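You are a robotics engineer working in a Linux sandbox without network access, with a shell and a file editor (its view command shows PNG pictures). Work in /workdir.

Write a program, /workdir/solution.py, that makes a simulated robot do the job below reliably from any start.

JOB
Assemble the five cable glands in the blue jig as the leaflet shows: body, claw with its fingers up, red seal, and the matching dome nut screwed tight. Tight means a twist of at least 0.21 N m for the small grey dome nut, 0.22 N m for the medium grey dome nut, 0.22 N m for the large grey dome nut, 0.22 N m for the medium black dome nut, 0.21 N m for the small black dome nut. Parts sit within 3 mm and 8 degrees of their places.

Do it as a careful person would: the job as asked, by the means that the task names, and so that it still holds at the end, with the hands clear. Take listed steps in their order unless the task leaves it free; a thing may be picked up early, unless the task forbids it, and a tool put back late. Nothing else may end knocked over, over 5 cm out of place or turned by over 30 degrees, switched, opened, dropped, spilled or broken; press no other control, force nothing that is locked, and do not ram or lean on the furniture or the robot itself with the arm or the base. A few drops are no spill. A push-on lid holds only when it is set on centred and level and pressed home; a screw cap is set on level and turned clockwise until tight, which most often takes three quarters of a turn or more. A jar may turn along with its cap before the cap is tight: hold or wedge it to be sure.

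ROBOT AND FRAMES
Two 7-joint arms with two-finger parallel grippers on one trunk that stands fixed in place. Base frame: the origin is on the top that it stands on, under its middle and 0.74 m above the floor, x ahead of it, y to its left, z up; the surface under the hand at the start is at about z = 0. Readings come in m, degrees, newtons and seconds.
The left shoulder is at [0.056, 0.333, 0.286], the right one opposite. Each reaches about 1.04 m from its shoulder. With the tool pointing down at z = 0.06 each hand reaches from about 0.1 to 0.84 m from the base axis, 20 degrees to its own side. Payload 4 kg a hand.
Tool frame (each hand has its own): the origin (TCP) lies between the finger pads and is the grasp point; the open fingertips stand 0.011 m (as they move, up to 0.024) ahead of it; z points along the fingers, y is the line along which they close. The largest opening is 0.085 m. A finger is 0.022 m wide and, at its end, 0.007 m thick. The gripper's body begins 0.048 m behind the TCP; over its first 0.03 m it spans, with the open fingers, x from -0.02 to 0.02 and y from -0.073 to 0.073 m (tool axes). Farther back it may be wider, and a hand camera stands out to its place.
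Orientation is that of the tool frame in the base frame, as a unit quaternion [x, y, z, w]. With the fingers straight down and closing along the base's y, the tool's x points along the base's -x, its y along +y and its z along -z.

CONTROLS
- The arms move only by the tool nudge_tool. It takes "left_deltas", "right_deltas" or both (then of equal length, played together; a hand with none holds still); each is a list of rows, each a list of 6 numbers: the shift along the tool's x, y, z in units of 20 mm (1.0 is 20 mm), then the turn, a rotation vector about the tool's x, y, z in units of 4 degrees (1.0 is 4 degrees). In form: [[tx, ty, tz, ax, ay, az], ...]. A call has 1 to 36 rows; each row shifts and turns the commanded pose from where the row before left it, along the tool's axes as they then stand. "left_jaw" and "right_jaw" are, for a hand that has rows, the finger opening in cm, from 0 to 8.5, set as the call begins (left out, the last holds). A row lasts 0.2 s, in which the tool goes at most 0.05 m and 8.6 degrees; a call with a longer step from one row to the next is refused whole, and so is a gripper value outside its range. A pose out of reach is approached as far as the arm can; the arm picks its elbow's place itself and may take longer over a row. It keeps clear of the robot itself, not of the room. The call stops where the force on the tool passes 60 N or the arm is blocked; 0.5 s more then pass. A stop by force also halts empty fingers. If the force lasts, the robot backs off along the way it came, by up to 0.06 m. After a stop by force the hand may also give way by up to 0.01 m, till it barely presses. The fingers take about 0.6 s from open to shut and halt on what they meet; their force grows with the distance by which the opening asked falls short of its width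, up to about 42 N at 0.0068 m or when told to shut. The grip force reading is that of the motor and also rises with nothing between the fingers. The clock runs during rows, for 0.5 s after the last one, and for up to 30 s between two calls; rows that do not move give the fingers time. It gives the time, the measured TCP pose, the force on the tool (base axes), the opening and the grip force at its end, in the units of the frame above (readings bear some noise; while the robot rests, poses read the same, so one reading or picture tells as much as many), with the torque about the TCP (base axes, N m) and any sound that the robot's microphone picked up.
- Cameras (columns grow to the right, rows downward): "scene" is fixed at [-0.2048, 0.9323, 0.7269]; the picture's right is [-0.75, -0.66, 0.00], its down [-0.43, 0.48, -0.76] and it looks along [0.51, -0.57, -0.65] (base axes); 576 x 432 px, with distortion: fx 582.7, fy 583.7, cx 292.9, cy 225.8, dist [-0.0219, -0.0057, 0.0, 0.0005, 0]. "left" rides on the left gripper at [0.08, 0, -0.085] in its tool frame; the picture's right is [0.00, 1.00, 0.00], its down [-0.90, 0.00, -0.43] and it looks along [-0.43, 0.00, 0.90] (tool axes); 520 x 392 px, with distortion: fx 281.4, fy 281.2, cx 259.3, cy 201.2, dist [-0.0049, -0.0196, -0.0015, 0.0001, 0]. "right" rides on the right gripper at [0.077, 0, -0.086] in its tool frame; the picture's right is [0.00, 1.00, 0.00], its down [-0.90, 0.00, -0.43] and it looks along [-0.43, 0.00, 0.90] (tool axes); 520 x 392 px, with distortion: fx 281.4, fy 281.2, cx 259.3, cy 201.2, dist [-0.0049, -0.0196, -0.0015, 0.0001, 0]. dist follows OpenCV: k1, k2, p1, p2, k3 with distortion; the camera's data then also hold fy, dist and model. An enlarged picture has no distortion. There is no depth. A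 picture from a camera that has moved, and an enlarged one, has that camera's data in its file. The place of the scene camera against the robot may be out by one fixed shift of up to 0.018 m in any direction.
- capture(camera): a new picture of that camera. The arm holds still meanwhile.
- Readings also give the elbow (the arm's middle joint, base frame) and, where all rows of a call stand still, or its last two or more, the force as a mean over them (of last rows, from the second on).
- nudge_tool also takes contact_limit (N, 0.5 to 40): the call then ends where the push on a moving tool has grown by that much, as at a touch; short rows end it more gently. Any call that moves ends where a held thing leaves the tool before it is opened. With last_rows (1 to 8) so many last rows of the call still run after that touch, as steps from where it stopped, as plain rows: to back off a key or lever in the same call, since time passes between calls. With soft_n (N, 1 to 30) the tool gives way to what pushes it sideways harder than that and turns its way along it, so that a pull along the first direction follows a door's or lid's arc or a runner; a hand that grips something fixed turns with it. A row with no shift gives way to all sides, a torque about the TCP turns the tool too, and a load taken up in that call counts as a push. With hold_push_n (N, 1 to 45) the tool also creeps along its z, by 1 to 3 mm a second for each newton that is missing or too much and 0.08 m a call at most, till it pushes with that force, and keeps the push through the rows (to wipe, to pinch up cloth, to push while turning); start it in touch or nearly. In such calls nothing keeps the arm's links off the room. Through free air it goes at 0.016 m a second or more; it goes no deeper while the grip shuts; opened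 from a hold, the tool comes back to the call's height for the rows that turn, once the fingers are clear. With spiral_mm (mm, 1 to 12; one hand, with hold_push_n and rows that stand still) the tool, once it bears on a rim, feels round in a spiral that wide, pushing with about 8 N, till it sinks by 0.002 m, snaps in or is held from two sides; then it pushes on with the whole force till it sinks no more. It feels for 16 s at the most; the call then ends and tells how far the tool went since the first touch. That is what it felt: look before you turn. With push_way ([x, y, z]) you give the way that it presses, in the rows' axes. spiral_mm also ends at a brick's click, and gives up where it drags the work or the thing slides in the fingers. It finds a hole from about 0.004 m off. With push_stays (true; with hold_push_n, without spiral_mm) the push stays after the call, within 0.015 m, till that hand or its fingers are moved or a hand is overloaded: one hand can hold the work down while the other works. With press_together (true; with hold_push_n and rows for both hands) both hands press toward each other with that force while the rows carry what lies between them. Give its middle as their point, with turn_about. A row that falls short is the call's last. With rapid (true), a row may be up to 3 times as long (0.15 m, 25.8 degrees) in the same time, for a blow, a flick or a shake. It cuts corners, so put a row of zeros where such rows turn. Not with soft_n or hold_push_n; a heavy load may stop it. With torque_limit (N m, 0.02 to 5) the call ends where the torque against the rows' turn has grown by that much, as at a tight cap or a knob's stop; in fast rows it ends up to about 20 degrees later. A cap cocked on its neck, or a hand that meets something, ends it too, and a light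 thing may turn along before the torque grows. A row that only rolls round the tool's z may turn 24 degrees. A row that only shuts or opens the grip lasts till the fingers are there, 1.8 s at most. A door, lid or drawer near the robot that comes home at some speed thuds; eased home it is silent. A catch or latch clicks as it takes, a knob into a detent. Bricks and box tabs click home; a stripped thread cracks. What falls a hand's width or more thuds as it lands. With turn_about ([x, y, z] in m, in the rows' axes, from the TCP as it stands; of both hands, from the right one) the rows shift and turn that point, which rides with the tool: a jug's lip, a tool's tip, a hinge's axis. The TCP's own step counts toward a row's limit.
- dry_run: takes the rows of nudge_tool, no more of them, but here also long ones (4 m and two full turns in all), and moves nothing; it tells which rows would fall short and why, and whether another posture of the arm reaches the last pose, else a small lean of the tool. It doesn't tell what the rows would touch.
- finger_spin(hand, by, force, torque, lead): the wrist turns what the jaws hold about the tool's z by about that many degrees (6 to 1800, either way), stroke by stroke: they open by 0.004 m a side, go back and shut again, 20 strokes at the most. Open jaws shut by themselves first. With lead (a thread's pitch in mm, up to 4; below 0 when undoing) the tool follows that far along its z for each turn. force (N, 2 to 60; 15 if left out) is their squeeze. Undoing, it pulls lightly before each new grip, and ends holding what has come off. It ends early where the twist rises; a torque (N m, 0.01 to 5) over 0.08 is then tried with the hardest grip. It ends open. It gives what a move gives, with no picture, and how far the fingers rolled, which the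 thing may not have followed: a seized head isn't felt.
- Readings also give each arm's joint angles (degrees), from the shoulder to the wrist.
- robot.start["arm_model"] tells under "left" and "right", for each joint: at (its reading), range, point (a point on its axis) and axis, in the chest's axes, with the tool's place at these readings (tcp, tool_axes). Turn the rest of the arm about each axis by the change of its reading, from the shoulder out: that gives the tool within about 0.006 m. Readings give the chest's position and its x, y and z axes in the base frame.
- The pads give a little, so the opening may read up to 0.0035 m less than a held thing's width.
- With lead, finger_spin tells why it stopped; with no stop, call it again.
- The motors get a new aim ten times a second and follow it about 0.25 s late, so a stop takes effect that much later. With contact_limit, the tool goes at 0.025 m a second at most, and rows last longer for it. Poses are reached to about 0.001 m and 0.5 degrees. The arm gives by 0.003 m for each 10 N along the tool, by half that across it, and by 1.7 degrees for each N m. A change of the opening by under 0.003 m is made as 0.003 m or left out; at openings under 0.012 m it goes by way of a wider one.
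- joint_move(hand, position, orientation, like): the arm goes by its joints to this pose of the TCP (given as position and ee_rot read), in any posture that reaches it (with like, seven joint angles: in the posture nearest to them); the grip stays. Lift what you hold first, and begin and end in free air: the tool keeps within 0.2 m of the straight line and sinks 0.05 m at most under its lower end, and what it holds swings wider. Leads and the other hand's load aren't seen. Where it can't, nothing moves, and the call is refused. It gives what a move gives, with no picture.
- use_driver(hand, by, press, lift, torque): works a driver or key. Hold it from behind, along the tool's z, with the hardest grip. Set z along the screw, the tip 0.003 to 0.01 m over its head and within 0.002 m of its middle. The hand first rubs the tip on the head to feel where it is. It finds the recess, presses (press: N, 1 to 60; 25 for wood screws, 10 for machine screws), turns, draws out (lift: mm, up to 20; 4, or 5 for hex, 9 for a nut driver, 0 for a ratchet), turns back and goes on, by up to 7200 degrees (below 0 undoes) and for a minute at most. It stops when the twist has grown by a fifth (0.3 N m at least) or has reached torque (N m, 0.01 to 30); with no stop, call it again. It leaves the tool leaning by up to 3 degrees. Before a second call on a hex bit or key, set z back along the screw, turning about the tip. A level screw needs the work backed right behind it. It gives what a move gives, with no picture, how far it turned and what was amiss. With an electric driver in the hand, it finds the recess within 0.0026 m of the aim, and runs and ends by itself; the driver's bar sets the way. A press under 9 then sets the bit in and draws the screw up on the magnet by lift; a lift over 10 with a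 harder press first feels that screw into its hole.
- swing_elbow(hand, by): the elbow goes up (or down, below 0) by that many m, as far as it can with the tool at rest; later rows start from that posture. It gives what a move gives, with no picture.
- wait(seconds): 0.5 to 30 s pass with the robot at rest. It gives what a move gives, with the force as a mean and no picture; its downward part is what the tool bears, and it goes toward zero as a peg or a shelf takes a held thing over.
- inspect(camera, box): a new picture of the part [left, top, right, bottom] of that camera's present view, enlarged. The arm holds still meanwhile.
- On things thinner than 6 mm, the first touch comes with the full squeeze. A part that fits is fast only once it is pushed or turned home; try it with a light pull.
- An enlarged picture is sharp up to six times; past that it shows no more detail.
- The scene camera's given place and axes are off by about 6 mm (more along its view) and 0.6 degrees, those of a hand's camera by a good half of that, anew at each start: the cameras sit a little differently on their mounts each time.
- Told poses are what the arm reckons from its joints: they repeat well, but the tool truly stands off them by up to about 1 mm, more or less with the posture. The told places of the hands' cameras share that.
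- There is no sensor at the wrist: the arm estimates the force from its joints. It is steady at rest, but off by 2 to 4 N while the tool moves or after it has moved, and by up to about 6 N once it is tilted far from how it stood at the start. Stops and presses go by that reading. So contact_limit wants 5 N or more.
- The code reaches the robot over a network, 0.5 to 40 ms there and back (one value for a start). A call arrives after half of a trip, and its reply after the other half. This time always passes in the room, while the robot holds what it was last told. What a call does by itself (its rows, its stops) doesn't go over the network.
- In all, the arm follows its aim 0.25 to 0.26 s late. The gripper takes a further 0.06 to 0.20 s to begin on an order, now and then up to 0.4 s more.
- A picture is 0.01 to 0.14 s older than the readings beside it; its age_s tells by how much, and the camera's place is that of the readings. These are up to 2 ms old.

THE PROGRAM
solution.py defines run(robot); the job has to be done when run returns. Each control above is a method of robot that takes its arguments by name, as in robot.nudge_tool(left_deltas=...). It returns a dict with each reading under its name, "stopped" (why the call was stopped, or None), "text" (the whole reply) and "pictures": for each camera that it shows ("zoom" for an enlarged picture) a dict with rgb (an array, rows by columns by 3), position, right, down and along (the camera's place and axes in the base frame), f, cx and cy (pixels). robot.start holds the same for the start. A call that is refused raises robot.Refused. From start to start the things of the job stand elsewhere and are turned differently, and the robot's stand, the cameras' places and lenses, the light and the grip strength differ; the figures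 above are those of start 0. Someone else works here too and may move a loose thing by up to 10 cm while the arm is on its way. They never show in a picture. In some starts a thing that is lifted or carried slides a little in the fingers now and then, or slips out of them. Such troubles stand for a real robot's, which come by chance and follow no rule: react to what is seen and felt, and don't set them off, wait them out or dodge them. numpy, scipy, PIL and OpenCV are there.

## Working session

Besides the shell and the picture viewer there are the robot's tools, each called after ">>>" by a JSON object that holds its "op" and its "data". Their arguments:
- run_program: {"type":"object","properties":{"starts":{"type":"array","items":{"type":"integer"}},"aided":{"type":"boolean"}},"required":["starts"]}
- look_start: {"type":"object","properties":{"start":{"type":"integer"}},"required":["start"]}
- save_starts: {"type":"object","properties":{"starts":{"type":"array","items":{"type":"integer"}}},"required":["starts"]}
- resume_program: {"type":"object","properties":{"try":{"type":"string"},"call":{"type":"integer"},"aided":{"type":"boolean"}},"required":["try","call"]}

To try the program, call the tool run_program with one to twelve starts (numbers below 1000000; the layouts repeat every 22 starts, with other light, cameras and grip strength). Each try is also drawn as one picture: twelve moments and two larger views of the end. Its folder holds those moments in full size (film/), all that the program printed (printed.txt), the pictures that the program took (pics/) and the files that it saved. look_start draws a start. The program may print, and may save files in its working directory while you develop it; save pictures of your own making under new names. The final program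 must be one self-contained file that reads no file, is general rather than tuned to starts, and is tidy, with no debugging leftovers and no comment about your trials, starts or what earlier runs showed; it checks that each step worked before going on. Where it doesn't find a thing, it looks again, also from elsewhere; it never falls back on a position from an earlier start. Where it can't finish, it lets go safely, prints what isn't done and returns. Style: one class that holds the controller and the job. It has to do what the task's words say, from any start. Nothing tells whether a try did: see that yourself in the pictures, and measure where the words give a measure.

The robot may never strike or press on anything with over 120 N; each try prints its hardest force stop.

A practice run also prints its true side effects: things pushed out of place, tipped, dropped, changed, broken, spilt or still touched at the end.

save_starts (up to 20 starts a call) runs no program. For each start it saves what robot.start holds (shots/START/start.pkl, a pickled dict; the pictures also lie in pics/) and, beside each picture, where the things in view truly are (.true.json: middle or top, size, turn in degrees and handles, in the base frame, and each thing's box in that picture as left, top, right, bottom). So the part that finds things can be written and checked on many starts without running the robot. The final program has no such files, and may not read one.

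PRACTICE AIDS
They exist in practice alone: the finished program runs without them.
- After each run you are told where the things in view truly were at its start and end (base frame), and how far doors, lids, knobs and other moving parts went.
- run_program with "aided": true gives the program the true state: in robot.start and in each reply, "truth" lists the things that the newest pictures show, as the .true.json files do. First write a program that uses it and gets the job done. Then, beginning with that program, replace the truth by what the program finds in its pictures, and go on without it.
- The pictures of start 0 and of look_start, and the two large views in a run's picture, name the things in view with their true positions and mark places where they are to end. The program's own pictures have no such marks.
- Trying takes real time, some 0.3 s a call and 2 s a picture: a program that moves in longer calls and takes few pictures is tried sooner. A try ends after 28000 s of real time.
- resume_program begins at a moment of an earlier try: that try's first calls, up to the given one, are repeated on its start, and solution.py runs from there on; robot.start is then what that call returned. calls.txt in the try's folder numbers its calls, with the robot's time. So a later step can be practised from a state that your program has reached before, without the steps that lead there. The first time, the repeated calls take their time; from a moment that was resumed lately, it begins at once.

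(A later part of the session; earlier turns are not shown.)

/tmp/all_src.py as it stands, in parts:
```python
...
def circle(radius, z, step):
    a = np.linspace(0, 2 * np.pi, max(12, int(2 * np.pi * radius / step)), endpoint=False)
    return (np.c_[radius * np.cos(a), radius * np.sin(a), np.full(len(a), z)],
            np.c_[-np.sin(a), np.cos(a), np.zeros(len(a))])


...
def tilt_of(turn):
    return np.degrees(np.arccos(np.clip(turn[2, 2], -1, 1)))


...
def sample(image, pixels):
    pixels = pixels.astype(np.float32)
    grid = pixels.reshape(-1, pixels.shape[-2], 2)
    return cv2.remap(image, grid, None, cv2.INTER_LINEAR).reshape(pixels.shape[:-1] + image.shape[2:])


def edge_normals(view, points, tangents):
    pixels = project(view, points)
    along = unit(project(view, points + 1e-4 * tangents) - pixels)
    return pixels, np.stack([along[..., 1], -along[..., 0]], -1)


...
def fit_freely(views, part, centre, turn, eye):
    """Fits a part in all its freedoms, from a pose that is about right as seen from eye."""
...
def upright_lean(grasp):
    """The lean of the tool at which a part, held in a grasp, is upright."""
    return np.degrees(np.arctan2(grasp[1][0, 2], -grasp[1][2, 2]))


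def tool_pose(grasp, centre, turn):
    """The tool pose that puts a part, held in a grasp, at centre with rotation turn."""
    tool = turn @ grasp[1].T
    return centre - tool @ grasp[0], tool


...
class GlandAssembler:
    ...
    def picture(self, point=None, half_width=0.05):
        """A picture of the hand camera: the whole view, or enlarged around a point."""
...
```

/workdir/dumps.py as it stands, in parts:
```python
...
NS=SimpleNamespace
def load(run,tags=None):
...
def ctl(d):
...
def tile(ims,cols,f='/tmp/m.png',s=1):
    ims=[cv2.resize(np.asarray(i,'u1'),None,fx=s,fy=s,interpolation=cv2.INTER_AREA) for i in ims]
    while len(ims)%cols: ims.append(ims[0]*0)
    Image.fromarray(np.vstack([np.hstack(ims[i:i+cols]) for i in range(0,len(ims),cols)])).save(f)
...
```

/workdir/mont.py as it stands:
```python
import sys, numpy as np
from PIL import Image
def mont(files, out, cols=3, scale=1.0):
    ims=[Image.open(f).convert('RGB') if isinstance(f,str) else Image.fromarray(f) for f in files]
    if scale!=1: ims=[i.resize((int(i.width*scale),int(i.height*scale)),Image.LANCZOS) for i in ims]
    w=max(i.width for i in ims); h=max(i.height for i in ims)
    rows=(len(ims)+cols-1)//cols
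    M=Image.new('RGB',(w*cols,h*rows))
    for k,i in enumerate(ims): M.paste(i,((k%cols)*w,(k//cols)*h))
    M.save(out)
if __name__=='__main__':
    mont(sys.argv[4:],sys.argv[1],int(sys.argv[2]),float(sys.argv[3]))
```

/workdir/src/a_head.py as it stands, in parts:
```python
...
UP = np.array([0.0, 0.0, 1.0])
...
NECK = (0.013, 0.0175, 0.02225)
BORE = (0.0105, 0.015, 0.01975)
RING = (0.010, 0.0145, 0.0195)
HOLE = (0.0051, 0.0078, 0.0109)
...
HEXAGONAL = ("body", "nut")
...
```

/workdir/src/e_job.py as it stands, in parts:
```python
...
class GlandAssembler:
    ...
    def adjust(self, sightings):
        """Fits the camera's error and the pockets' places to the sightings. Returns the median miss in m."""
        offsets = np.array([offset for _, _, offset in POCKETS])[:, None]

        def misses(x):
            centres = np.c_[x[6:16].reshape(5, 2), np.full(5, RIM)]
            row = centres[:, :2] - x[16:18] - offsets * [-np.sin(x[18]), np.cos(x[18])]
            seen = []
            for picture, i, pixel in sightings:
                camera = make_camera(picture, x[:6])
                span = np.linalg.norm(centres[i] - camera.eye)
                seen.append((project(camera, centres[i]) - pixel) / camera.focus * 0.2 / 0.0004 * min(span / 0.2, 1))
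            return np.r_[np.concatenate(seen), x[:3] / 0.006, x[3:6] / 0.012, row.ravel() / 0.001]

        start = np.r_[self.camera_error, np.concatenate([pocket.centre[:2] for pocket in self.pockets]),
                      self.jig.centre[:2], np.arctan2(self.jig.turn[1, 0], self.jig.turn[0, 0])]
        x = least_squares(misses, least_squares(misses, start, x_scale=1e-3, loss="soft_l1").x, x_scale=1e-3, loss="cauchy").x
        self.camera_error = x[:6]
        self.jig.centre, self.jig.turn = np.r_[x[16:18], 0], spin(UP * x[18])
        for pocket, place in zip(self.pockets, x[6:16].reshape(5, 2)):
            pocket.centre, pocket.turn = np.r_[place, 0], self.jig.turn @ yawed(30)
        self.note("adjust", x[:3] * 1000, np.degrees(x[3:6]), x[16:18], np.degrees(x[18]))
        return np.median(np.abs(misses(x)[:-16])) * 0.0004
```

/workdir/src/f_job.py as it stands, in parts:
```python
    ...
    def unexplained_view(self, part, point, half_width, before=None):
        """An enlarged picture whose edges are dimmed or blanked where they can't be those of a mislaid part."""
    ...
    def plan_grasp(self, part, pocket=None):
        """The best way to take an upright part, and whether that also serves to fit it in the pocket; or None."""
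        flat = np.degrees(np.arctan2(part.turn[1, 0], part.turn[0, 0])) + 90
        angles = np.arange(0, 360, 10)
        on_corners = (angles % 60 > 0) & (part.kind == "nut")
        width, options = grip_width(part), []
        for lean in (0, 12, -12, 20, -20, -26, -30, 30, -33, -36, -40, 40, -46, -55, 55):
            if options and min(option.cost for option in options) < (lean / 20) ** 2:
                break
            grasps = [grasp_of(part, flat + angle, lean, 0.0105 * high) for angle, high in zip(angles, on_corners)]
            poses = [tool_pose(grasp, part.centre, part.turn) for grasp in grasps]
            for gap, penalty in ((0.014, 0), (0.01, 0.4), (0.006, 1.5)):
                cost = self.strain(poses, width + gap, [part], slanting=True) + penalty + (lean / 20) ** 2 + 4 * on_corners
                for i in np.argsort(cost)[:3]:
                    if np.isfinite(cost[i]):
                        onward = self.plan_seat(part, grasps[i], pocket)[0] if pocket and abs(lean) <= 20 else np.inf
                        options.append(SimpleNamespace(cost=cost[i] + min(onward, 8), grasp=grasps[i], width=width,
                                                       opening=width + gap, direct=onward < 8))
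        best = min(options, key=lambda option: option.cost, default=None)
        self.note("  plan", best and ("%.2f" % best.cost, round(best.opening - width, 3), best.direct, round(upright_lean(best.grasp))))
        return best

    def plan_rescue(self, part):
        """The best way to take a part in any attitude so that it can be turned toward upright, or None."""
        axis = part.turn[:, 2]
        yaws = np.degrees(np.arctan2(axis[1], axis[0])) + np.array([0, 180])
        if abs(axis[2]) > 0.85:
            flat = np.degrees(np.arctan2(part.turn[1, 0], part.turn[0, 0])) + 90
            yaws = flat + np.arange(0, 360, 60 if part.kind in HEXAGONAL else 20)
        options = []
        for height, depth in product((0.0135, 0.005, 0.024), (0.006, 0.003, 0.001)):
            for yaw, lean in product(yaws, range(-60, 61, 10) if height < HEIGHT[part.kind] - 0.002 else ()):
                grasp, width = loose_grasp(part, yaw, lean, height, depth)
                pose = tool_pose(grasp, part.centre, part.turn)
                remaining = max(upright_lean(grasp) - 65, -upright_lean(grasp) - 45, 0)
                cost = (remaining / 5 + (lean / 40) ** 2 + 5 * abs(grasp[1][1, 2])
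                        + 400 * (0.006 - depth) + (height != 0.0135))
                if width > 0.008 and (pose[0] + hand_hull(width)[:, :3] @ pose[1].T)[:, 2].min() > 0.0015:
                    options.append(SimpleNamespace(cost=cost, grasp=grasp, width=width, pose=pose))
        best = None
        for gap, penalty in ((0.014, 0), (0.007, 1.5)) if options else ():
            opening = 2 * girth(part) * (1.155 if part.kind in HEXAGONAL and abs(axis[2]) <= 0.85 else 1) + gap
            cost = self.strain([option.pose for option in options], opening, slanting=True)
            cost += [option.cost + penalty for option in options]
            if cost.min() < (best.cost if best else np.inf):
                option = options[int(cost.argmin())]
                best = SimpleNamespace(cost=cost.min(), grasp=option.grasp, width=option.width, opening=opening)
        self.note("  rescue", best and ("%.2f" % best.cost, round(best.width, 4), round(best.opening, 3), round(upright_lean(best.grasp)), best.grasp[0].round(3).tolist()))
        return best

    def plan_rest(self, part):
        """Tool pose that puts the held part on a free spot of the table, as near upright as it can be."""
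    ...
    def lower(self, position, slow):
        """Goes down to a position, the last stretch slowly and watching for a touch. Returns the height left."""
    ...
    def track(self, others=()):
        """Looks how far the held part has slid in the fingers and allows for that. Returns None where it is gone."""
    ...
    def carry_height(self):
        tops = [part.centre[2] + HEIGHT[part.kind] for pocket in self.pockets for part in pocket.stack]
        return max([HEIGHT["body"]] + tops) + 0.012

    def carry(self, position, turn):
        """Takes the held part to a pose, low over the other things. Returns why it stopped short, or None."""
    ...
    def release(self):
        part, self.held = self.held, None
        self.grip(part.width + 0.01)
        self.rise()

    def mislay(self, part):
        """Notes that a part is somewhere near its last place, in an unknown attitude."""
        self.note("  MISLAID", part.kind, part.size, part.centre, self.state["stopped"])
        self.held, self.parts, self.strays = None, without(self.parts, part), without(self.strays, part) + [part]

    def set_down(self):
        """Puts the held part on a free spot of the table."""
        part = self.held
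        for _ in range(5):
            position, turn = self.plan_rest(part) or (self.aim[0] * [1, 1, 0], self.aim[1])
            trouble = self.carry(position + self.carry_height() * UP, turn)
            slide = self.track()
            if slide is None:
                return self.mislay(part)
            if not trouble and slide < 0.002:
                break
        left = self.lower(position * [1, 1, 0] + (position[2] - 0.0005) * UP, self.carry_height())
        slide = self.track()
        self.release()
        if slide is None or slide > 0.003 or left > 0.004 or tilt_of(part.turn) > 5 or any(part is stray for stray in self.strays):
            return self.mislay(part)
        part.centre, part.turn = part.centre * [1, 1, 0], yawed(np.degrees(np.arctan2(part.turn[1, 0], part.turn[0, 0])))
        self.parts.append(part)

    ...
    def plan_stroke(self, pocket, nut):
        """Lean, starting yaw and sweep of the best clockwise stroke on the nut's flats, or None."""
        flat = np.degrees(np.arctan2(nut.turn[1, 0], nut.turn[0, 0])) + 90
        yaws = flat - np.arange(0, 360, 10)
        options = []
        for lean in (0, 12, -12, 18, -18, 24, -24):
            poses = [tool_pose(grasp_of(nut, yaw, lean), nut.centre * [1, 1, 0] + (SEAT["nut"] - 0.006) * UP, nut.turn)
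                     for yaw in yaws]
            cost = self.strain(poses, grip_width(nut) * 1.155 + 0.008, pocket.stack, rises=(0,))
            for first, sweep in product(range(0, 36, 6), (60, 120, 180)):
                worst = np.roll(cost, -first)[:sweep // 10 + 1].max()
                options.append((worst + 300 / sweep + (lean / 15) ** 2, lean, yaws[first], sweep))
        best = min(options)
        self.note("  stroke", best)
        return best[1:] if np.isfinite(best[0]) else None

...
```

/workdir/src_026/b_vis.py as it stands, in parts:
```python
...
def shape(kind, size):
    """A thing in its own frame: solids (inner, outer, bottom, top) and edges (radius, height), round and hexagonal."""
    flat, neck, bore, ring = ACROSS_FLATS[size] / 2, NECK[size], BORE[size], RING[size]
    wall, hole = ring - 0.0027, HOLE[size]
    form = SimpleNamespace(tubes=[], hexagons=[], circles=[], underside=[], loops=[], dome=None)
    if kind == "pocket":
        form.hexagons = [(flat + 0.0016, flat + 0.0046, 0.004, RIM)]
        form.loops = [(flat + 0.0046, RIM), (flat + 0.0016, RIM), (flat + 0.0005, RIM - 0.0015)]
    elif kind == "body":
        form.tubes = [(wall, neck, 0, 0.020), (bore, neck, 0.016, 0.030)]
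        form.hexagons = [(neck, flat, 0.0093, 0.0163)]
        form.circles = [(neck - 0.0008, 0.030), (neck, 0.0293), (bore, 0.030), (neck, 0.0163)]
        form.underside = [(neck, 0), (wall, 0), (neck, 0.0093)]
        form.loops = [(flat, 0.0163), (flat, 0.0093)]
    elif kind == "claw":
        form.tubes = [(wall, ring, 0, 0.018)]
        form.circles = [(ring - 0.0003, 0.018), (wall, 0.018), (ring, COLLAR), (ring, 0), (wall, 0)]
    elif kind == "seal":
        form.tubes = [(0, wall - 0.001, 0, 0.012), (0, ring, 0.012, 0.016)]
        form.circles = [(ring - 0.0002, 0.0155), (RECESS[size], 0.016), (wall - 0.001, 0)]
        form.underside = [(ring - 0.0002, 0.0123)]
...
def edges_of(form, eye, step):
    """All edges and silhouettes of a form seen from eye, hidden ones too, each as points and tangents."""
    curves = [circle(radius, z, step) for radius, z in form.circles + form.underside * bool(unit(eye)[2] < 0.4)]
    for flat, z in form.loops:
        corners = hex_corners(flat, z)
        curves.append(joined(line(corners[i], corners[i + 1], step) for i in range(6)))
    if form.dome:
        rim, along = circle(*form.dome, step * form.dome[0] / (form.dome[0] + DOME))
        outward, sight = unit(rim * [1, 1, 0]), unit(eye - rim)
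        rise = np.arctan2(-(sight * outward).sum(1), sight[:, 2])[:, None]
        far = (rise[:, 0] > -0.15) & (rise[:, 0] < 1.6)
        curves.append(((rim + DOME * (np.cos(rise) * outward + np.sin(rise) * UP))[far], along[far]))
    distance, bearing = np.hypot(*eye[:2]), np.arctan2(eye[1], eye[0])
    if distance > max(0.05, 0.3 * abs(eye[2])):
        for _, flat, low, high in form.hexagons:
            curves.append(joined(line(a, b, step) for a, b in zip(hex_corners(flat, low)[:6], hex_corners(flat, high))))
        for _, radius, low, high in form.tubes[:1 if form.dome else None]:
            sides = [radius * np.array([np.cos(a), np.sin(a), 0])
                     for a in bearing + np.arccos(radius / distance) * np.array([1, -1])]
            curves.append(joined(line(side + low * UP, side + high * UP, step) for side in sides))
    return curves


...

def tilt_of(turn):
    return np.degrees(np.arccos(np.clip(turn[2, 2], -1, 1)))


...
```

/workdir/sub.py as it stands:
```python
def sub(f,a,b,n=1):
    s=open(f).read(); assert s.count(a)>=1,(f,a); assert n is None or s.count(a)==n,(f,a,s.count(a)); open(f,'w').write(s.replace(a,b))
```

View /tmp/m.png

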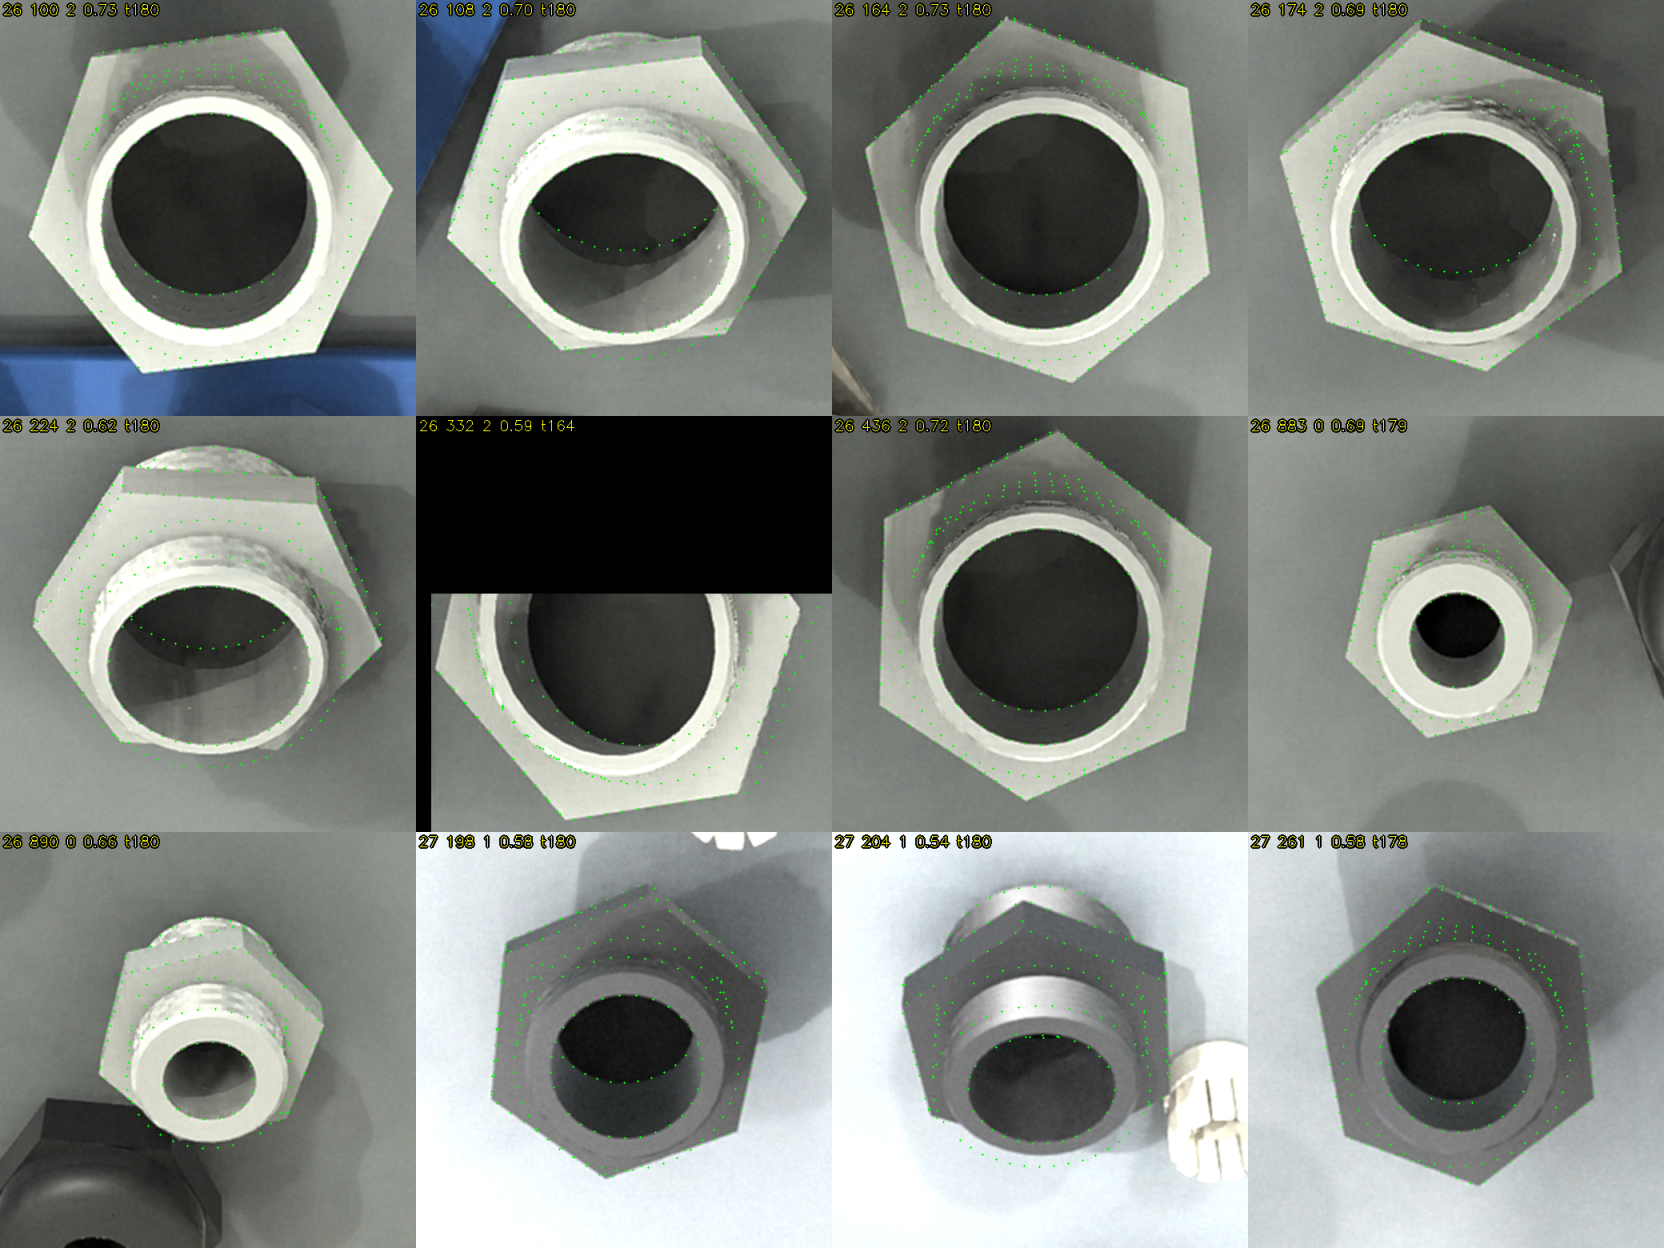

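```bash
cd /workdir; cat > e38.py <<'E'
from dumps import *
import collections
kind=sys.argv[1]; lo,hi=map(float,sys.argv[2].split('-')); A=collections.defaultdict(list)
for run in sys.argv[3:]:
    for d in load(run,('close',)):
        if d.part['kind']!=kind or not d.best: continue
        c,r,s=d.best[0]
        if not lo<=tilt_of(r)<=hi or s<0.5 or d.n<2: continue
        g=ctl(d); v=g.picture(); p=NS(**d.part)
        rs=np.arange(0.004,0.027,0.0001); zs=np.arange(-0.001,0.031,0.0005); M=np.zeros((len(zs),len(rs)))
        eye=r.T@(v.eye-c)
        for i,z in enumerate(zs):
            for j,rr in enumerate(rs):
                P,T=circle(rr,z,rr/10); px,n=edge_normals(v,c+P@r.T,T@r.T)
                t=sample(v.tensor,px); M[i,j]=np.sqrt(np.maximum(t[:,0]*n[:,0]**2+t[:,1]*n[:,1]**2+2*t[:,2]*n[:,0]*n[:,1],0)).clip(0,.6).mean()
        A[p.size].append(M)
ims=[]
for k in sorted(A):
    M=np.mean(A[k],0); pk=np.argwhere((M==cv2.dilate(M,np.ones((5,5))))&(M>0.3*M.max()))
    print(k,len(A[k]),[(round(rs[j]*1000,1),round(zs[i]*1000,1),round(M[i,j],2)) for i,j in sorted(pk,key=lambda a:-M[tuple(a)])[:8]])
    ims.append(np.dstack([cv2.resize(M/M.max()*255,None,fx=3,fy=15,interpolation=0)]*3))
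tile(ims,3,s=0.7)
E
python3 e38.py body 174-180 026_start26 026_start27 026_start28
```

```text
0 2 [(np.float64(7.3), np.float64(0.0), np.float64(0.6)), (np.float64(7.4), np.float64(0.0), np.float64(0.6)), (np.float64(7.5), np.float64(0.5), np.float64(0.6)), (np.float64(12.6), np.float64(1.0), np.float64(0.41)), (np.float64(11.7), np.float64(0.0), np.float64(0.39)), (np.float64(5.6), np.float64(11.0), np.float64(0.31)), (np.float64(6.2), np.float64(9.5), np.float64(0.3)), (np.float64(6.5), np.float64(5.5), np.float64(0.3))]
1 12 [(np.float64(11.8), np.float64(0.0), np.float64(0.51)), (np.float64(15.2), np.float64(0.0), np.float64(0.25)), (np.float64(11.3), np.float64(18.0), np.float64(0.24)), (np.float64(21.2), np.float64(9.0), np.float64(0.23)), (np.float64(16.3), np.float64(7.5), np.float64(0.21)), (np.float64(14.7), np.float64(11.0), np.float64(0.21)), (np.float64(10.7), np.float64(8.5), np.float64(0.2)), (np.float64(13.5), np.float64(3.0), np.float64(0.2))]
2 24 [(np.float64(16.8), np.float64(0.0), np.float64(0.6)), (np.float64(19.9), np.float64(1.0), np.float64(0.39)), (np.float64(16.9), np.float64(20.5), np.float64(0.38)), (np.float64(19.1), np.float64(0.0), np.float64(0.38)), (np.float64(16.1), np.float64(16.5), np.float64(0.33)), (np.float64(19.5), np.float64(9.5), np.float64(0.32)), (np.float64(15.5), np.float64(14.5), np.float64(0.31)), (np.float64(18.6), np.float64(7.0), np.float64(0.3))]
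```

```bash
cd /workdir; awk '$1>=940 && $1<=1075' runs/026_start27/log.txt | cut -c1-210; grep -h -A6 'set down' runs/026_*/log.txt | grep lower | awk '{print $4}' | sort -n | tr '\n' ' '
```

```text
940   close [([0.355, 0.523, 0.019], 104, 0.58), ([0.355, 0.524, 0.007], 58, 0.34), ([0.352, 0.553, 0.013], 100, 0.34)]
948   close [([0.355, 0.523, 0.019], 104, 0.56), ([0.356, 0.524, 0.006], 58, 0.29), ([0.352, 0.553, 0.012], 100, 0.28)]
948   pinned [0.355, 0.523, 0.019] tilt 104 0.56 low -0.6
948   rescue ('6.09', 0.033, 0.052, 84, [-0.013, 0.0, 0.019])
959   lower left -0.2 [0.55, -0.097] [1.0, -0.7, -1.2] None
960   grip 5.1 20.7 0.60 [-1.86, -0.61]
961   set down [0.398, 0.571, 0.021] tilt -15 lean 69 1.4
961   carry 0.1 3 29 gap 0.012
970   track 0.81 0.0
973   lower left 18.1 [-0.424, 0.357] [0.6, -0.5, -0.4] stopped in row 11 (left hand): the force on the tool changed by as much as was asked; the commanded pose now lies on the row's line, as far along as the t
973   track 0.81 0.1
975   MISLAID body 0 [0.399, 0.558, 0.021] None
979   close [([0.425, 0.542, 0.023], 9, 0.46), ([0.394, 0.559, 0.037], 105, 0.4), ([0.428, 0.54, 0.05], 171, 0.39)]
987   close [([0.434, 0.527, 0.001], 30, 0.34), ([0.438, 0.544, 0.005], 20, 0.32), ([0.392, 0.56, 0.031], 108, 0.29)]
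993 examine body 0 [0.481, 0.475, 0.0] [([0.426, 0.532, 0.059], 164, 0.67), ([0.433, 0.544, 0.03], 24, 0.65), ([0.388, 0.562, 0.017], 105, 0.65)]
998   close [([0.428, 0.548, 0.006], 13, 0.5), ([0.432, 0.533, 0.002], 16, 0.48), ([0.442, 0.54, 0.004], 25, 0.45)]
1005   close [([0.426, 0.536, -0.001], 13, 0.43), ([0.438, 0.546, 0.004], 20, 0.43), ([0.426, 0.541, 0.031], 163, 0.36)]
1005   pinned [0.426, 0.536, -0.001] tilt 13 0.43 low -3.5
1011   close [([0.389, 0.561, 0.02], 105, 0.65), ([0.421, 0.553, -0.005], 29, 0.42), ([0.42, 0.536, 0.003], 20, 0.39)]
1018   close [([0.389, 0.561, 0.021], 105, 0.62), ([0.425, 0.539, 0.005], 3, 0.41), ([0.421, 0.554, -0.006], 31, 0.31)]
1018   pinned [0.389, 0.561, 0.021] tilt 105 0.62 low 0.3
1018   rescue ('2.17', 0.033, 0.052, 65, [-0.012, 0.0, 0.023])
1032   lower left -0.3 [-0.146, -0.375] [-3.4, -0.5, -0.8] None
1033   grip 5.1 20.8 0.21 [-1.62, -0.64]
1035   set down [0.398, 0.571, 0.022] tilt 0 lean 65 1.3
1035   carry 0.1 1 40 gap 0.020
1046   track 0.59 2.2 [0.61, 0.0, -1.29] [2.33, 0.66, -1.09] w 0.0
1046   set down [0.398, 0.57, 0.022] tilt 0 lean 64 1.1
1046   carry 0 1 1 gap 0.045
1047   track 0.65 0.6
1050   lower left 19.9 [-0.469, 0.182] [-0.7, -0.5, -1.5] stopped in row 10 (left hand): the force on the tool changed by as much as was asked; the commanded pose now lies on the row's line, as far along as the
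1050   track 0.52 2.2 [0.256, 0.0, 0.316] [0.39, 4.37, -0.19] w 0.0
1052   MISLAID body 0 [0.399, 0.554, 0.022] None
1057   close [([0.432, 0.534, 0.024], 12, 0.52), ([0.43, 0.54, 0.051], 170, 0.4), ([0.433, 0.539, 0.049], 149, 0.3)]
1064   close [([0.432, 0.534, 0.024], 12, 0.3), ([0.436, 0.549, 0.011], 17, 0.28), ([0.43, 0.54, 0.053], 171, 0.25)]
1070 examine body 0 [0.481, 0.475, 0.0] [([0.394, 0.556, 0.017], 105, 0.7), ([0.427, 0.531, 0.059], 166, 0.68), ([0.437, 0.538, 0.03], 15, 0.63)]
-1.7 -0.7 -0.5 -0.3 -0.2 -0.2 -0.2 -0.2 -0.1 -0.1 0.0 0.0 0.0 0.1 0.1 0.1 0.1 0.1 0.2 0.2 0.3 0.3 0.3 0.3 0.3 0.3 0.4 0.4 0.4 0.4 0.4 0.5 0.5 0.5 0.5 0.5 0.5 0.5 0.5 0.5 0.6 0.6 0.6 0.7 0.7 0.7 0.7 0.7 0.7 0.7 0.8 0.8 0.8 0.8 0.8 0.8 0.8 0.8 0.8 0.9 0.9 0.9 0.9 0.9 0.9 0.9 0.9 0.9 1.0 1.0 1.0 1.0 1.1 1.1 1.1 1.1 1.1 1.1 1.2 1.2 1.2 1.3 1.3 1.3 1.3 1.3 1.3 1.3 1.3 1.3 1.3 1.4 1.4 1.4 1.4 1.4 1.5 1.5 1.5 1.5 1.5 1.5 1.5 1.6 1.6 1.7 1.7 1.7 1.8 1.8 1.8 1.8 1.9 2.0 2.0 2.3 2.5 2.6 3.4 4.2 8.9 10.7 12.4 17.2 17.8 18.1 19.9 20.8 
```

```bash
cd /workdir; python3 - <<'E'
import glob
for f in sorted(glob.glob('/workdir/runs/02[46]_*/log.txt')):
    sd=None
    for l in open(f):
        w=l.split()
        if w[1]=='set': sd=l.strip()
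        if w[1]=='lower':
            if sd and float(w[3])>3: print(f[14:25],sd,'|',l[:85].strip())
            sd=None
E
python3 pl.py 026_start27 960-990 3 0.8; cat pl.py
```

```text
024_start24 321   set down [0.401, 0.434, 0.028] tilt 0 lean -9 0.3 | 326   lower left 6.1 [0.365, 0.528] [0.7, -0.6, 0.1] stopped in row 15 (left hand): t
024_start33 513   set down [0.4, 0.237, 0.027] tilt 0 lean -4 0.3 | 519   lower left 4.6 [-0.095, -0.118] [-1.6, 0.1, -1.0] stopped in row 15 (left hand)
026_start26 366   set down [0.492, 0.096, 0.029] tilt 0 lean 1 0.4 | 375   lower left 10.7 [0.163, -0.096] [-0.2, 0.8, -0.3] stopped in row 11 (left hand)
026_start26 1354   set down [0.424, 0.649, 0.021] tilt 0 lean 69 2.8 | 1365   lower left 3.4 [0.245, 0.46] [3.3, 1.7, 0.1] stopped in row 13 (left hand): th
026_start27 847   set down [0.403, 0.556, 0.045] tilt 0 lean -15 0.8 | 853   lower left 20.8 [0.153, 0.266] [0.8, 0.1, 2.3] stopped in row 10 (left hand): t
026_start27 961   set down [0.398, 0.571, 0.021] tilt -15 lean 69 1.4 | 973   lower left 18.1 [-0.424, 0.357] [0.6, -0.5, -0.4] stopped in row 11 (left hand)
026_start27 1046   set down [0.398, 0.57, 0.022] tilt 0 lean 64 1.1 | 1050   lower left 19.9 [-0.469, 0.182] [-0.7, -0.5, -1.5] stopped in row 10 (left han
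026_start27 2251   set down [0.4, 0.608, 0.03] tilt 0 lean 18 0.9 | 2257   lower left 17.8 [0.187, 0.022] [-2.2, -0.9, -0.5] stopped in row 14 (left hand
026_start27 2285   set down [0.394, 0.627, 0.025] tilt 0 lean 51 1.0 | 2293   lower left 17.2 [0.599, -0.408] [-1.1, 0.8, -3.0] stopped in row 14 (left hand
026_start27 2321   set down [0.393, 0.627, 0.025] tilt 0 lean 53 1.0 | 2329   lower left 8.9 [1.1, -0.18] [0.4, 1.1, -2.1] stopped in row 16 (left hand): th
026_start27 4114   set down [0.203, 0.736, 0.037] tilt -90 lean 60 1.0 | 4122   lower left 4.2 [-0.081, 0.49] [3.0, -3.6, 2.8] stopped in row 16 (left hand):
026_start27 4327   set down [0.204, 0.736, 0.024] tilt 0 lean 52 1.6 | 4338   lower left 12.4 [2.11, 0.83] [3.0, -3.4, 1.1] stopped in row 15 (left hand): t
[(969.8, '516_zoom'), (972.7, '518_zoom'), (979.4, '523_zoom'), (986.7, '525_zoom')]
import sys,glob
from mont import mont
def pics(run):
    T=[float(l.split()[1]) for l in open(f'/workdir/runs/{run}/calls.txt') if l.split()[-1] in('inspect','capture')]
    F=[f for f in sorted(glob.glob(f'/workdir/runs/{run}/pics/*.png'),key=lambda f:int(f.split('/')[-1].split('_')[0])) if '/000_' not in f]
    return list(zip(T,F))
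if __name__=='__main__':
    run=sys.argv[1]; sel=[]
    for r in sys.argv[2].split(','):
        t0,t1=map(float,r.split('-')); sel+=[(t,f) for t,f in pics(run) if t0<=t<=t1]
    print([(t,f.split('/')[-1][:-4]) for t,f in sel])
    mont([f for _,f in sel],'/tmp/m.png',int(sys.argv[3]) if len(sys.argv)>3 else 4,float(sys.argv[4]) if len(sys.argv)>4 else 0.8)
```

View /tmp/m.png

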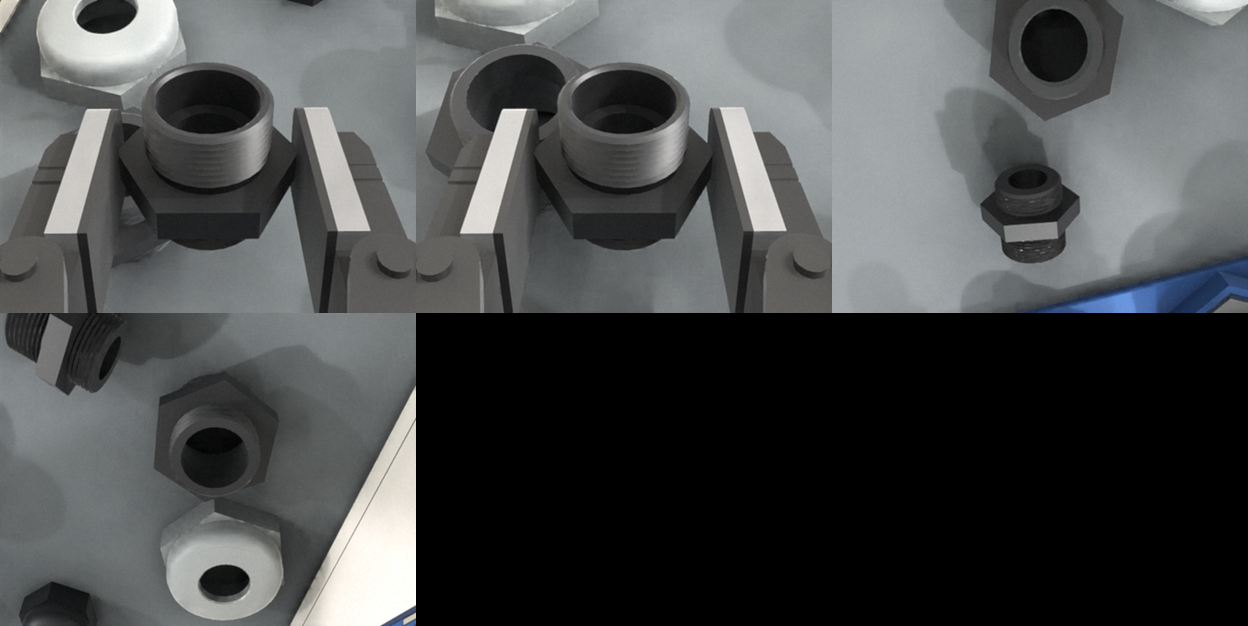

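```bash
cd /workdir; python3 - <<'E'
from sub import sub
e='src/e_job.py'; f='src/f_job.py'; b='src/b_vis.py'
sub('src/a_head.py','BORE = (','STUB = (0.0125, 0.016, 0.020)\nBORE = (')
sub(b,'wall, hole = ring - 0.0027, HOLE[size]','wall, hole, stub = ring - 0.0027, HOLE[size], STUB[size]')
sub(b,'''[(wall, neck, 0, 0.020), (bore, neck, 0.016, 0.030)]
        form.hexagons = [(neck, flat, 0.0093, 0.0163)]''','''[(wall, stub, 0.0008, 0.020), (bore, neck, 0.016, 0.030), (wall, stub - 0.0008, 0, 0.002)]
        form.hexagons = [(wall, flat, 0.0093, 0.0163)]''')
sub(b,'[(neck, 0), (wall, 0), (neck, 0.0093)]','[(stub - 0.0008, 0), (stub, 0.0008), (wall, 0), (stub, 0.0093), (wall, 0.020)]')
sub(b,'form.tubes[:1 if form.dome else None]','form.tubes[:1 if form.dome else 2]')
sub(f,'''        for _ in range(5):
            position, turn = self.plan_rest(part) or (self.aim[0] * [1, 1, 0], self.aim[1])
            trouble = self.carry(position + self.carry_height() * UP, turn)
            slide = self.track()
            if slide is None:
                return self.mislay(part)
            if not trouble and slide < 0.002:
                break
        left = self.lower(position * [1, 1, 0] + (position[2] - 0.0005) * UP, self.carry_height())
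        slide = self.track()
        self.release()
''','''        for attempt in range(6):
            position, turn = self.plan_rest(part) or (self.aim[0] * [1, 1, 0], self.aim[1])
            trouble = self.carry(position + self.carry_height() * UP, turn)
            slide = self.track()
            if slide is None:
                return self.mislay(part)
            if attempt < 3 and (trouble or slide > 0.002):
                continue
            left = self.lower(position - 0.0005 * UP, self.carry_height())
            slide = self.track()
            if slide is None or left < 0.008:
                break
            self.clutter.append((part.centre[:2], 0.02, 0.03))
        self.release()
''')
sub(f,'''        yaws = np.degrees(np.arctan2(axis[1], axis[0])) + np.array([0, 180])
        if abs(axis[2]) > 0.85:
            flat = np.degrees(np.arctan2(part.turn[1, 0], part.turn[0, 0])) + 90
            yaws = flat + np.arange(0, 360, 60 if part.kind in HEXAGONAL else 20)
''','''        yaws = np.degrees(np.arctan2(axis[1], axis[0])) + np.add.outer([0, 180], [0, 15, -15, 30, -30, 90]).ravel()
        if abs(axis[2]) > 0.85:
            yaws = heading_of(part.turn) + 90 + np.arange(0, 360, 60 if part.kind in HEXAGONAL else 20)
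''')
sub(f,'''                cost = (remaining / 5 + (lean / 40) ** 2 + 5 * abs(grasp[1][1, 2])
                        + 400 * (0.006 - depth) + (height != 0.0135))
''','''                cost = (remaining / 5 + (lean / 40) ** 2 + 15 * abs(grasp[1][1, 2])
                        + 400 * (0.006 - depth) + (height != 0.0135))
''')
s=open(f).read()
s=s.replace('np.degrees(np.arctan2(part.turn[1, 0], part.turn[0, 0]))','heading_of(part.turn)').replace('np.degrees(np.arctan2(nut.turn[1, 0], nut.turn[0, 0]))','heading_of(nut.turn)')
open(f,'w').write(s)
sub(b,'''def tilt_of(turn):''','''def heading_of(turn):
    return np.degrees(np.arctan2(turn[1, 0], turn[0, 0]))


def tilt_of(turn):''')
sub(e,'np.arctan2(self.jig.turn[1, 0], self.jig.turn[0, 0])]','np.radians(heading_of(self.jig.turn))]')
E
cat > e39.py <<'E'
from dumps import *
import time
# replay the last close view of each pin_down: refit best pose, plan rescue, plan rest
for run in sys.argv[1:]:
    seen=[]; D=load(run,('close',))
    for a,d in zip(D,D[1:]):
        if not d.best or d.n!=a.n+1 or not a.best: continue
        c,r,s=d.best[0]
        if s<0.5 or tilt_of(r)<20 or any(np.linalg.norm(c-o)<0.01 for o in seen): continue
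        seen.append(c); p=NS(**d.part); V=[]
        for x in (a,d):
            g=ctl(x); V.append(g.unexplained_view(p,c,0.07))
        c2,r2,s2=fit_freely(V,p,c,r,V[-1].eye); p.centre,p.turn=c2,r2
        t0=time.time(); plan=g.plan_rescue(p); out='none'
        if plan:
            p.grasp,p.width=plan.grasp,plan.width; g.aim=tool_pose(p.grasp,c2,r2); N=[]; g.note=lambda *a:N.append(a); rest=g.plan_rest(p)
            out='cost %.1f pick lean %.0f skew %.2f L %.0f -> %s'%(plan.cost,np.degrees(np.arctan2(-g.aim[1][2,0]*-1,-g.aim[1][2,2])),plan.grasp[1][1,2],upright_lean(plan.grasp),N and N[0][2:5])
        print(run[-2:],'%4.0f'%d.t,p.kind,p.size,'b'*p.black,c2.round(3),'tilt %.0f'%tilt_of(r2),'%.2f->%.2f'%(s,s2),out,'%.1fs'%(time.time()-t0),flush=True)
E
python3 e39.py 026_start22 026_start26 > /tmp/a.txt & python3 e39.py 026_start28 026_start27 > /tmp/b.txt; wait; cat /tmp/a.txt /tmp/b.txt
```

```text
22  390 claw 2  [0.292 0.396 0.027] tilt 174 0.75->0.00 none 0.8s
22  756 seal 1  [0.181 0.571 0.016] tilt 178 0.90->0.00 cost 18.9 pick lean -40 skew 0.04 L 140 -> ('tilt', -72, 'lean 68') 0.6s
22 1295 seal 1  [0.171 0.569 0.017] tilt 177 0.89->0.89 cost 19.1 pick lean -40 skew 0.06 L 140 -> ('tilt', -72, 'lean 68') 0.6s
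22 2023 seal 1  [0.397 0.644 0.01 ] tilt 74 0.81->0.78 cost 0.3 pick lean -10 skew -0.00 L 64 -> ('tilt', 0, 'lean 64') 1.4s
22 2117 seal 1  [0.295 0.32  0.042] tilt 31 0.57->0.57 cost 0.2 pick lean -10 skew 0.01 L -41 -> ('tilt', 0, 'lean -41') 1.3s
22 2194 seal 0  [0.348 0.279 0.005] tilt 75 0.75->0.74 cost 1.3 pick lean -10 skew -0.00 L 65 -> ('tilt', 0, 'lean 65') 0.4s
26  100 body 2  [0.359 0.333 0.032] tilt 180 0.73->0.85 cost 16.2 pick lean -40 skew 0.00 L 140 -> ('tilt', -72, 'lean 68') 0.8s
26  174 body 2  [0.528 0.159 0.031] tilt 180 0.69->0.82 cost 15.6 pick lean -50 skew -0.00 L 130 -> ('tilt', -56, 'lean 74') 0.6s
26  224 body 2  [0.521 0.151 0.031] tilt 180 0.62->0.82 cost 15.6 pick lean -50 skew 0.00 L 130 -> ('tilt', -56, 'lean 74') 0.3s
26  883 body 0  [0.401 0.484 0.03 ] tilt 179 0.69->0.00 cost 16.1 pick lean -50 skew -0.01 L 130 -> ('tilt', -56, 'lean 74') 0.6s
26  935 body 0  [0.419 0.579 0.021] tilt 105 0.64->0.73 cost 1.1 pick lean -40 skew 0.00 L 65 -> ('tilt', 0, 'lean 65') 2.0s
26 1072 body 0 b [0.437 0.292 0.021] tilt 105 0.59->0.69 cost 7.0 pick lean -40 skew -0.25 L 66 -> ('tilt', 0, 'lean 66') 1.3s
26 1274 claw 1  [0.41  0.473 0.014] tilt 82 0.61->0.57 cost 10.7 pick lean -40 skew 0.49 L 40 -> ('tilt', 0, 'lean 40') 0.7s
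26 1341 claw 1  [0.393 0.489 0.015] tilt 90 0.78->0.78 cost 1.2 pick lean -20 skew 0.00 L 70 -> ('tilt', 0, 'lean 70') 0.8s
26 1470 claw 1  [0.294 0.322 0.035] tilt 40 0.59->0.61 cost 1.3 pick lean 10 skew -0.00 L 50 -> ('tilt', 0, 'lean 50') 0.7s
26 1551 claw 1  [0.371 0.196 0.016] tilt 96 0.68->0.68 cost 0.9 pick lean -30 skew 0.00 L 66 -> ('tilt', 0, 'lean 66') 1.4s
26 1650 claw 0  [0.292 0.549 0.028] tilt 171 0.58->0.59 none 0.8s
26 1758 claw 0  [0.184 0.531 0.019] tilt 180 0.75->0.78 cost 17.0 pick lean -40 skew -0.00 L 140 -> ('tilt', -72, 'lean 68') 0.6s
26 1797 claw 0  [0.183 0.632 0.01 ] tilt 90 0.76->0.76 cost 1.8 pick lean -30 skew 0.00 L 60 -> ('tilt', 0, 'lean 60') 0.8s
26 2066 claw 0  [0.126 0.337 0.01 ] tilt 88 0.65->0.66 none 0.2s
26 2764 seal 0  [0.35  0.356 0.004] tilt 74 0.78->0.82 cost 1.3 pick lean -10 skew -0.00 L 64 -> ('tilt', 0, 'lean 64') 0.5s
26 3002 nut 1 b [0.329 0.426 0.013] tilt 38 0.60->0.62 cost 0.6 pick lean -20 skew 0.00 L 18 -> ('tilt', 0, 'lean 18') 1.1s
28  129 body 2  [0.452 0.577 0.032] tilt 180 0.65->0.84 cost 18.4 pick lean -30 skew -0.00 L 150 -> ('tilt', -80, 'lean 70') 0.6s
28  197 body 2  [0.429 0.602 0.032] tilt 180 0.67->0.83 cost 16.4 pick lean -40 skew -0.00 L 140 -> ('tilt', -72, 'lean 68') 0.5s
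28  300 body 2  [0.446 0.593 0.032] tilt 180 0.70->0.84 cost 17.3 pick lean -40 skew 0.01 L 140 -> ('tilt', -72, 'lean 68') 0.7s
28  850 body 1 b [0.185 0.595 0.032] tilt 180 0.53->0.66 cost 15.1 pick lean -50 skew -0.00 L 130 -> ('tilt', -56, 'lean 74') 0.3s
28  908 body 1 b [0.159 0.654 0.032] tilt 180 0.51->0.64 cost 15.0 pick lean -50 skew 0.00 L 130 -> ('tilt', -56, 'lean 74') 0.8s
28 1033 body 1 b [0.205 0.754 0.025] tilt 105 0.66->0.00 cost 8.8 pick lean -20 skew -0.25 L 86 -> ('tilt', -16, 'lean 70') 1.0s
28 1072 body 1 b [0.134 0.693 0.026] tilt 105 0.65->0.79 cost 11.1 pick lean -10 skew 0.25 L 96 -> ('tilt', -24, 'lean 72') 0.9s
28 1389 body 1 b [0.074 0.631 0.026] tilt 105 0.60->0.76 cost 12.0 pick lean 0 skew 0.00 L -105 -> ('tilt', 56, 'lean -49') 1.6s
28 1806 body 0  [0.396 0.628 0.02 ] tilt 103 0.66->0.00 cost 1.1 pick lean -40 skew -0.00 L 63 -> ('tilt', 0, 'lean 63') 1.9s
28 1911 body 0 b [0.422 0.267 0.02 ] tilt 105 0.65->0.00 cost 8.4 pick lean -10 skew -0.00 L 95 -> ('tilt', -24, 'lean 71') 1.1s
28 1948 body 0 b [0.41  0.23  0.021] tilt 105 0.67->0.77 cost 11.2 pick lean -10 skew -0.25 L 95 -> ('tilt', -32, 'lean 63') 1.1s
28 2238 body 0 b [ 0.281  0.508 -0.   ] tilt 39 0.52->0.00 none 0.4s
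28 2502 seal 0  [0.227 0.378 0.018] tilt 178 0.81->0.84 cost 17.6 pick lean -40 skew 0.00 L 142 -> ('tilt', -72, 'lean 70') 0.4s
27  204 body 1 b [0.099 0.53  0.031] tilt 180 0.54->0.69 cost 15.2 pick lean -50 skew -0.00 L 130 -> ('tilt', -56, 'lean 74') 0.4s
27  268 body 1 b [0.406 0.544 0.031] tilt 180 0.55->0.69 cost 15.4 pick lean -50 skew -0.00 L 130 -> ('tilt', -56, 'lean 74') 0.7s
27  328 body 1 b [0.447 0.551 0.031] tilt 180 0.55->0.70 cost 15.3 pick lean -50 skew -0.00 L 130 -> ('tilt', -56, 'lean 74') 0.7s
27  397 body 1 b [0.436 0.541 0.03 ] tilt 180 0.54->0.66 cost 15.5 pick lean -50 skew 0.00 L 130 -> ('tilt', -56, 'lean 74') 0.6s
27  948 body 0 b [0.355 0.523 0.02 ] tilt 104 0.56->0.64 cost 4.6 pick lean -30 skew -0.00 L 74 -> ('tilt', -8, 'lean 66') 1.5s
27 1018 body 0 b [0.389 0.561 0.021] tilt 105 0.62->0.70 cost 1.2 pick lean -40 skew 0.00 L 65 -> ('tilt', 0, 'lean 65') 2.0s
27 1262 claw 2  [0.161 0.582 0.017] tilt 179 0.53->0.74 cost 18.2 pick lean -40 skew 0.01 L 139 -> ('tilt', -72, 'lean 67') 0.8s
27 1428 claw 0  [0.193 0.424 0.01 ] tilt 92 0.72->0.76 cost 15.1 pick lean -20 skew 0.00 L -112 -> ('tilt', 64, 'lean -48') 0.7s
27 1465 claw 0  [0.162 0.621 0.01 ] tilt 90 0.72->0.72 cost 9.1 pick lean -0 skew -0.00 L -90 -> ('tilt', 40, 'lean -50') 1.3s
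27 1522 claw 0  [0.15  0.619 0.01 ] tilt 89 0.74->0.75 cost 2.4 pick lean -20 skew 0.00 L 69 -> ('tilt', 0, 'lean 69') 0.9s
27 1947 claw 0  [0.347 0.342 0.01 ] tilt 89 0.77->0.74 cost 1.8 pick lean -30 skew -0.00 L 59 -> ('tilt', 0, 'lean 59') 0.5s
27 2024 seal 2  [0.292 0.418 0.031] tilt 136 0.73->0.71 cost 19.0 pick lean 0 skew 0.00 L 136 -> ('tilt', -64, 'lean 72') 0.6s
27 2083 seal 2  [0.13  0.617 0.025] tilt 168 0.63->0.63 cost 17.8 pick lean -40 skew 0.16 L 132 -> ('tilt', -64, 'lean 68') 1.1s
27 2159 seal 1  [0.289 0.572 0.04 ] tilt 25 0.54->0.39 cost 1.0 pick lean 0 skew 0.06 L 25 -> ('tilt', 0, 'lean 25') 1.9s
27 2267 seal 1  [0.401 0.618 0.01 ] tilt 71 0.65->0.65 cost 0.4 pick lean -10 skew -0.00 L 61 -> ('tilt', 0, 'lean 61') 1.2s
27 2378 claw 1  [0.291 0.572 0.027] tilt 179 0.67->0.60 none 0.8s
27 2821 seal 0  [0.202 0.628 0.007] tilt 73 0.63->0.66 cost 2.8 pick lean 0 skew -0.00 L 73 -> ('tilt', 0, 'lean 73') 0.6s
27 2851 seal 0  [0.151 0.648 0.006] tilt 74 0.71->0.70 cost 0.3 pick lean -10 skew 0.00 L 64 -> ('tilt', 0, 'lean 64') 0.8s
27 2960 nut 2  [0.399 0.5   0.029] tilt 169 0.90->0.86 cost 14.5 pick lean -40 skew -0.04 L 130 -> ('tilt', -56, 'lean 74') 0.3s
27 3000 nut 2  [0.397 0.708 0.025] tilt 180 0.90->0.89 cost 18.8 pick lean -30 skew -0.00 L 150 -> ('tilt', -80, 'lean 70') 0.4s
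27 3044 nut 2  [0.406 0.703 0.026] tilt 179 0.89->0.89 cost 20.7 pick lean -20 skew -0.01 L 160 -> ('tilt', -88, 'lean 72') 0.3s
27 3091 nut 2  [0.231 0.735 0.025] tilt 180 0.90->0.90 cost 16.0 pick lean -50 skew -0.01 L 130 -> ('tilt', -56, 'lean 74') 0.3s
27 3129 nut 2  [0.22  0.7   0.025] tilt 179 0.91->0.91 cost 15.9 pick lean -50 skew -0.01 L 130 -> ('tilt', -56, 'lean 74') 0.5s
27 3163 nut 2  [0.137 0.728 0.025] tilt 180 0.91->0.91 cost 16.0 pick lean -50 skew 0.01 L 130 -> ('tilt', -56, 'lean 74') 0.3s
27 3242 nut 2  [0.155 0.731 0.026] tilt 180 0.96->0.97 cost 15.8 pick lean -50 skew -0.00 L 130 -> ('tilt', -56, 'lean 74') 0.5s
27 3434 nut 2  [0.148 0.716 0.025] tilt 179 0.73->0.76 cost 16.2 pick lean -50 skew 0.01 L 130 -> ('tilt', -56, 'lean 74') 0.3s
27 3547 nut 2  [0.231 0.713 0.025] tilt 180 0.92->0.92 cost 16.1 pick lean -50 skew -0.00 L 130 -> ('tilt', -56, 'lean 74') 0.3s
27 3935 nut 2  [0.213 0.689 0.026] tilt 179 0.74->0.75 cost 16.2 pick lean -50 skew -0.00 L 131 -> ('tilt', -56, 'lean 75') 0.3s
27 4134 nut 2  [0.146 0.744 0.025] tilt 180 0.91->0.91 cost 16.0 pick lean -50 skew -0.01 L 130 -> ('tilt', -56, 'lean 74') 0.4s
27 4312 nut 1  [0.341 0.491 0.023] tilt 92 0.67->0.68 cost 1.5 pick lean -30 skew -0.00 L 62 -> ('tilt', 0, 'lean 62') 0.6s
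27 4433 nut 0  [0.377 0.567 0.018] tilt 90 0.68->0.71 cost 1.0 pick lean -30 skew -0.00 L 60 -> ('tilt', 0, 'lean 60') 0.9s
```

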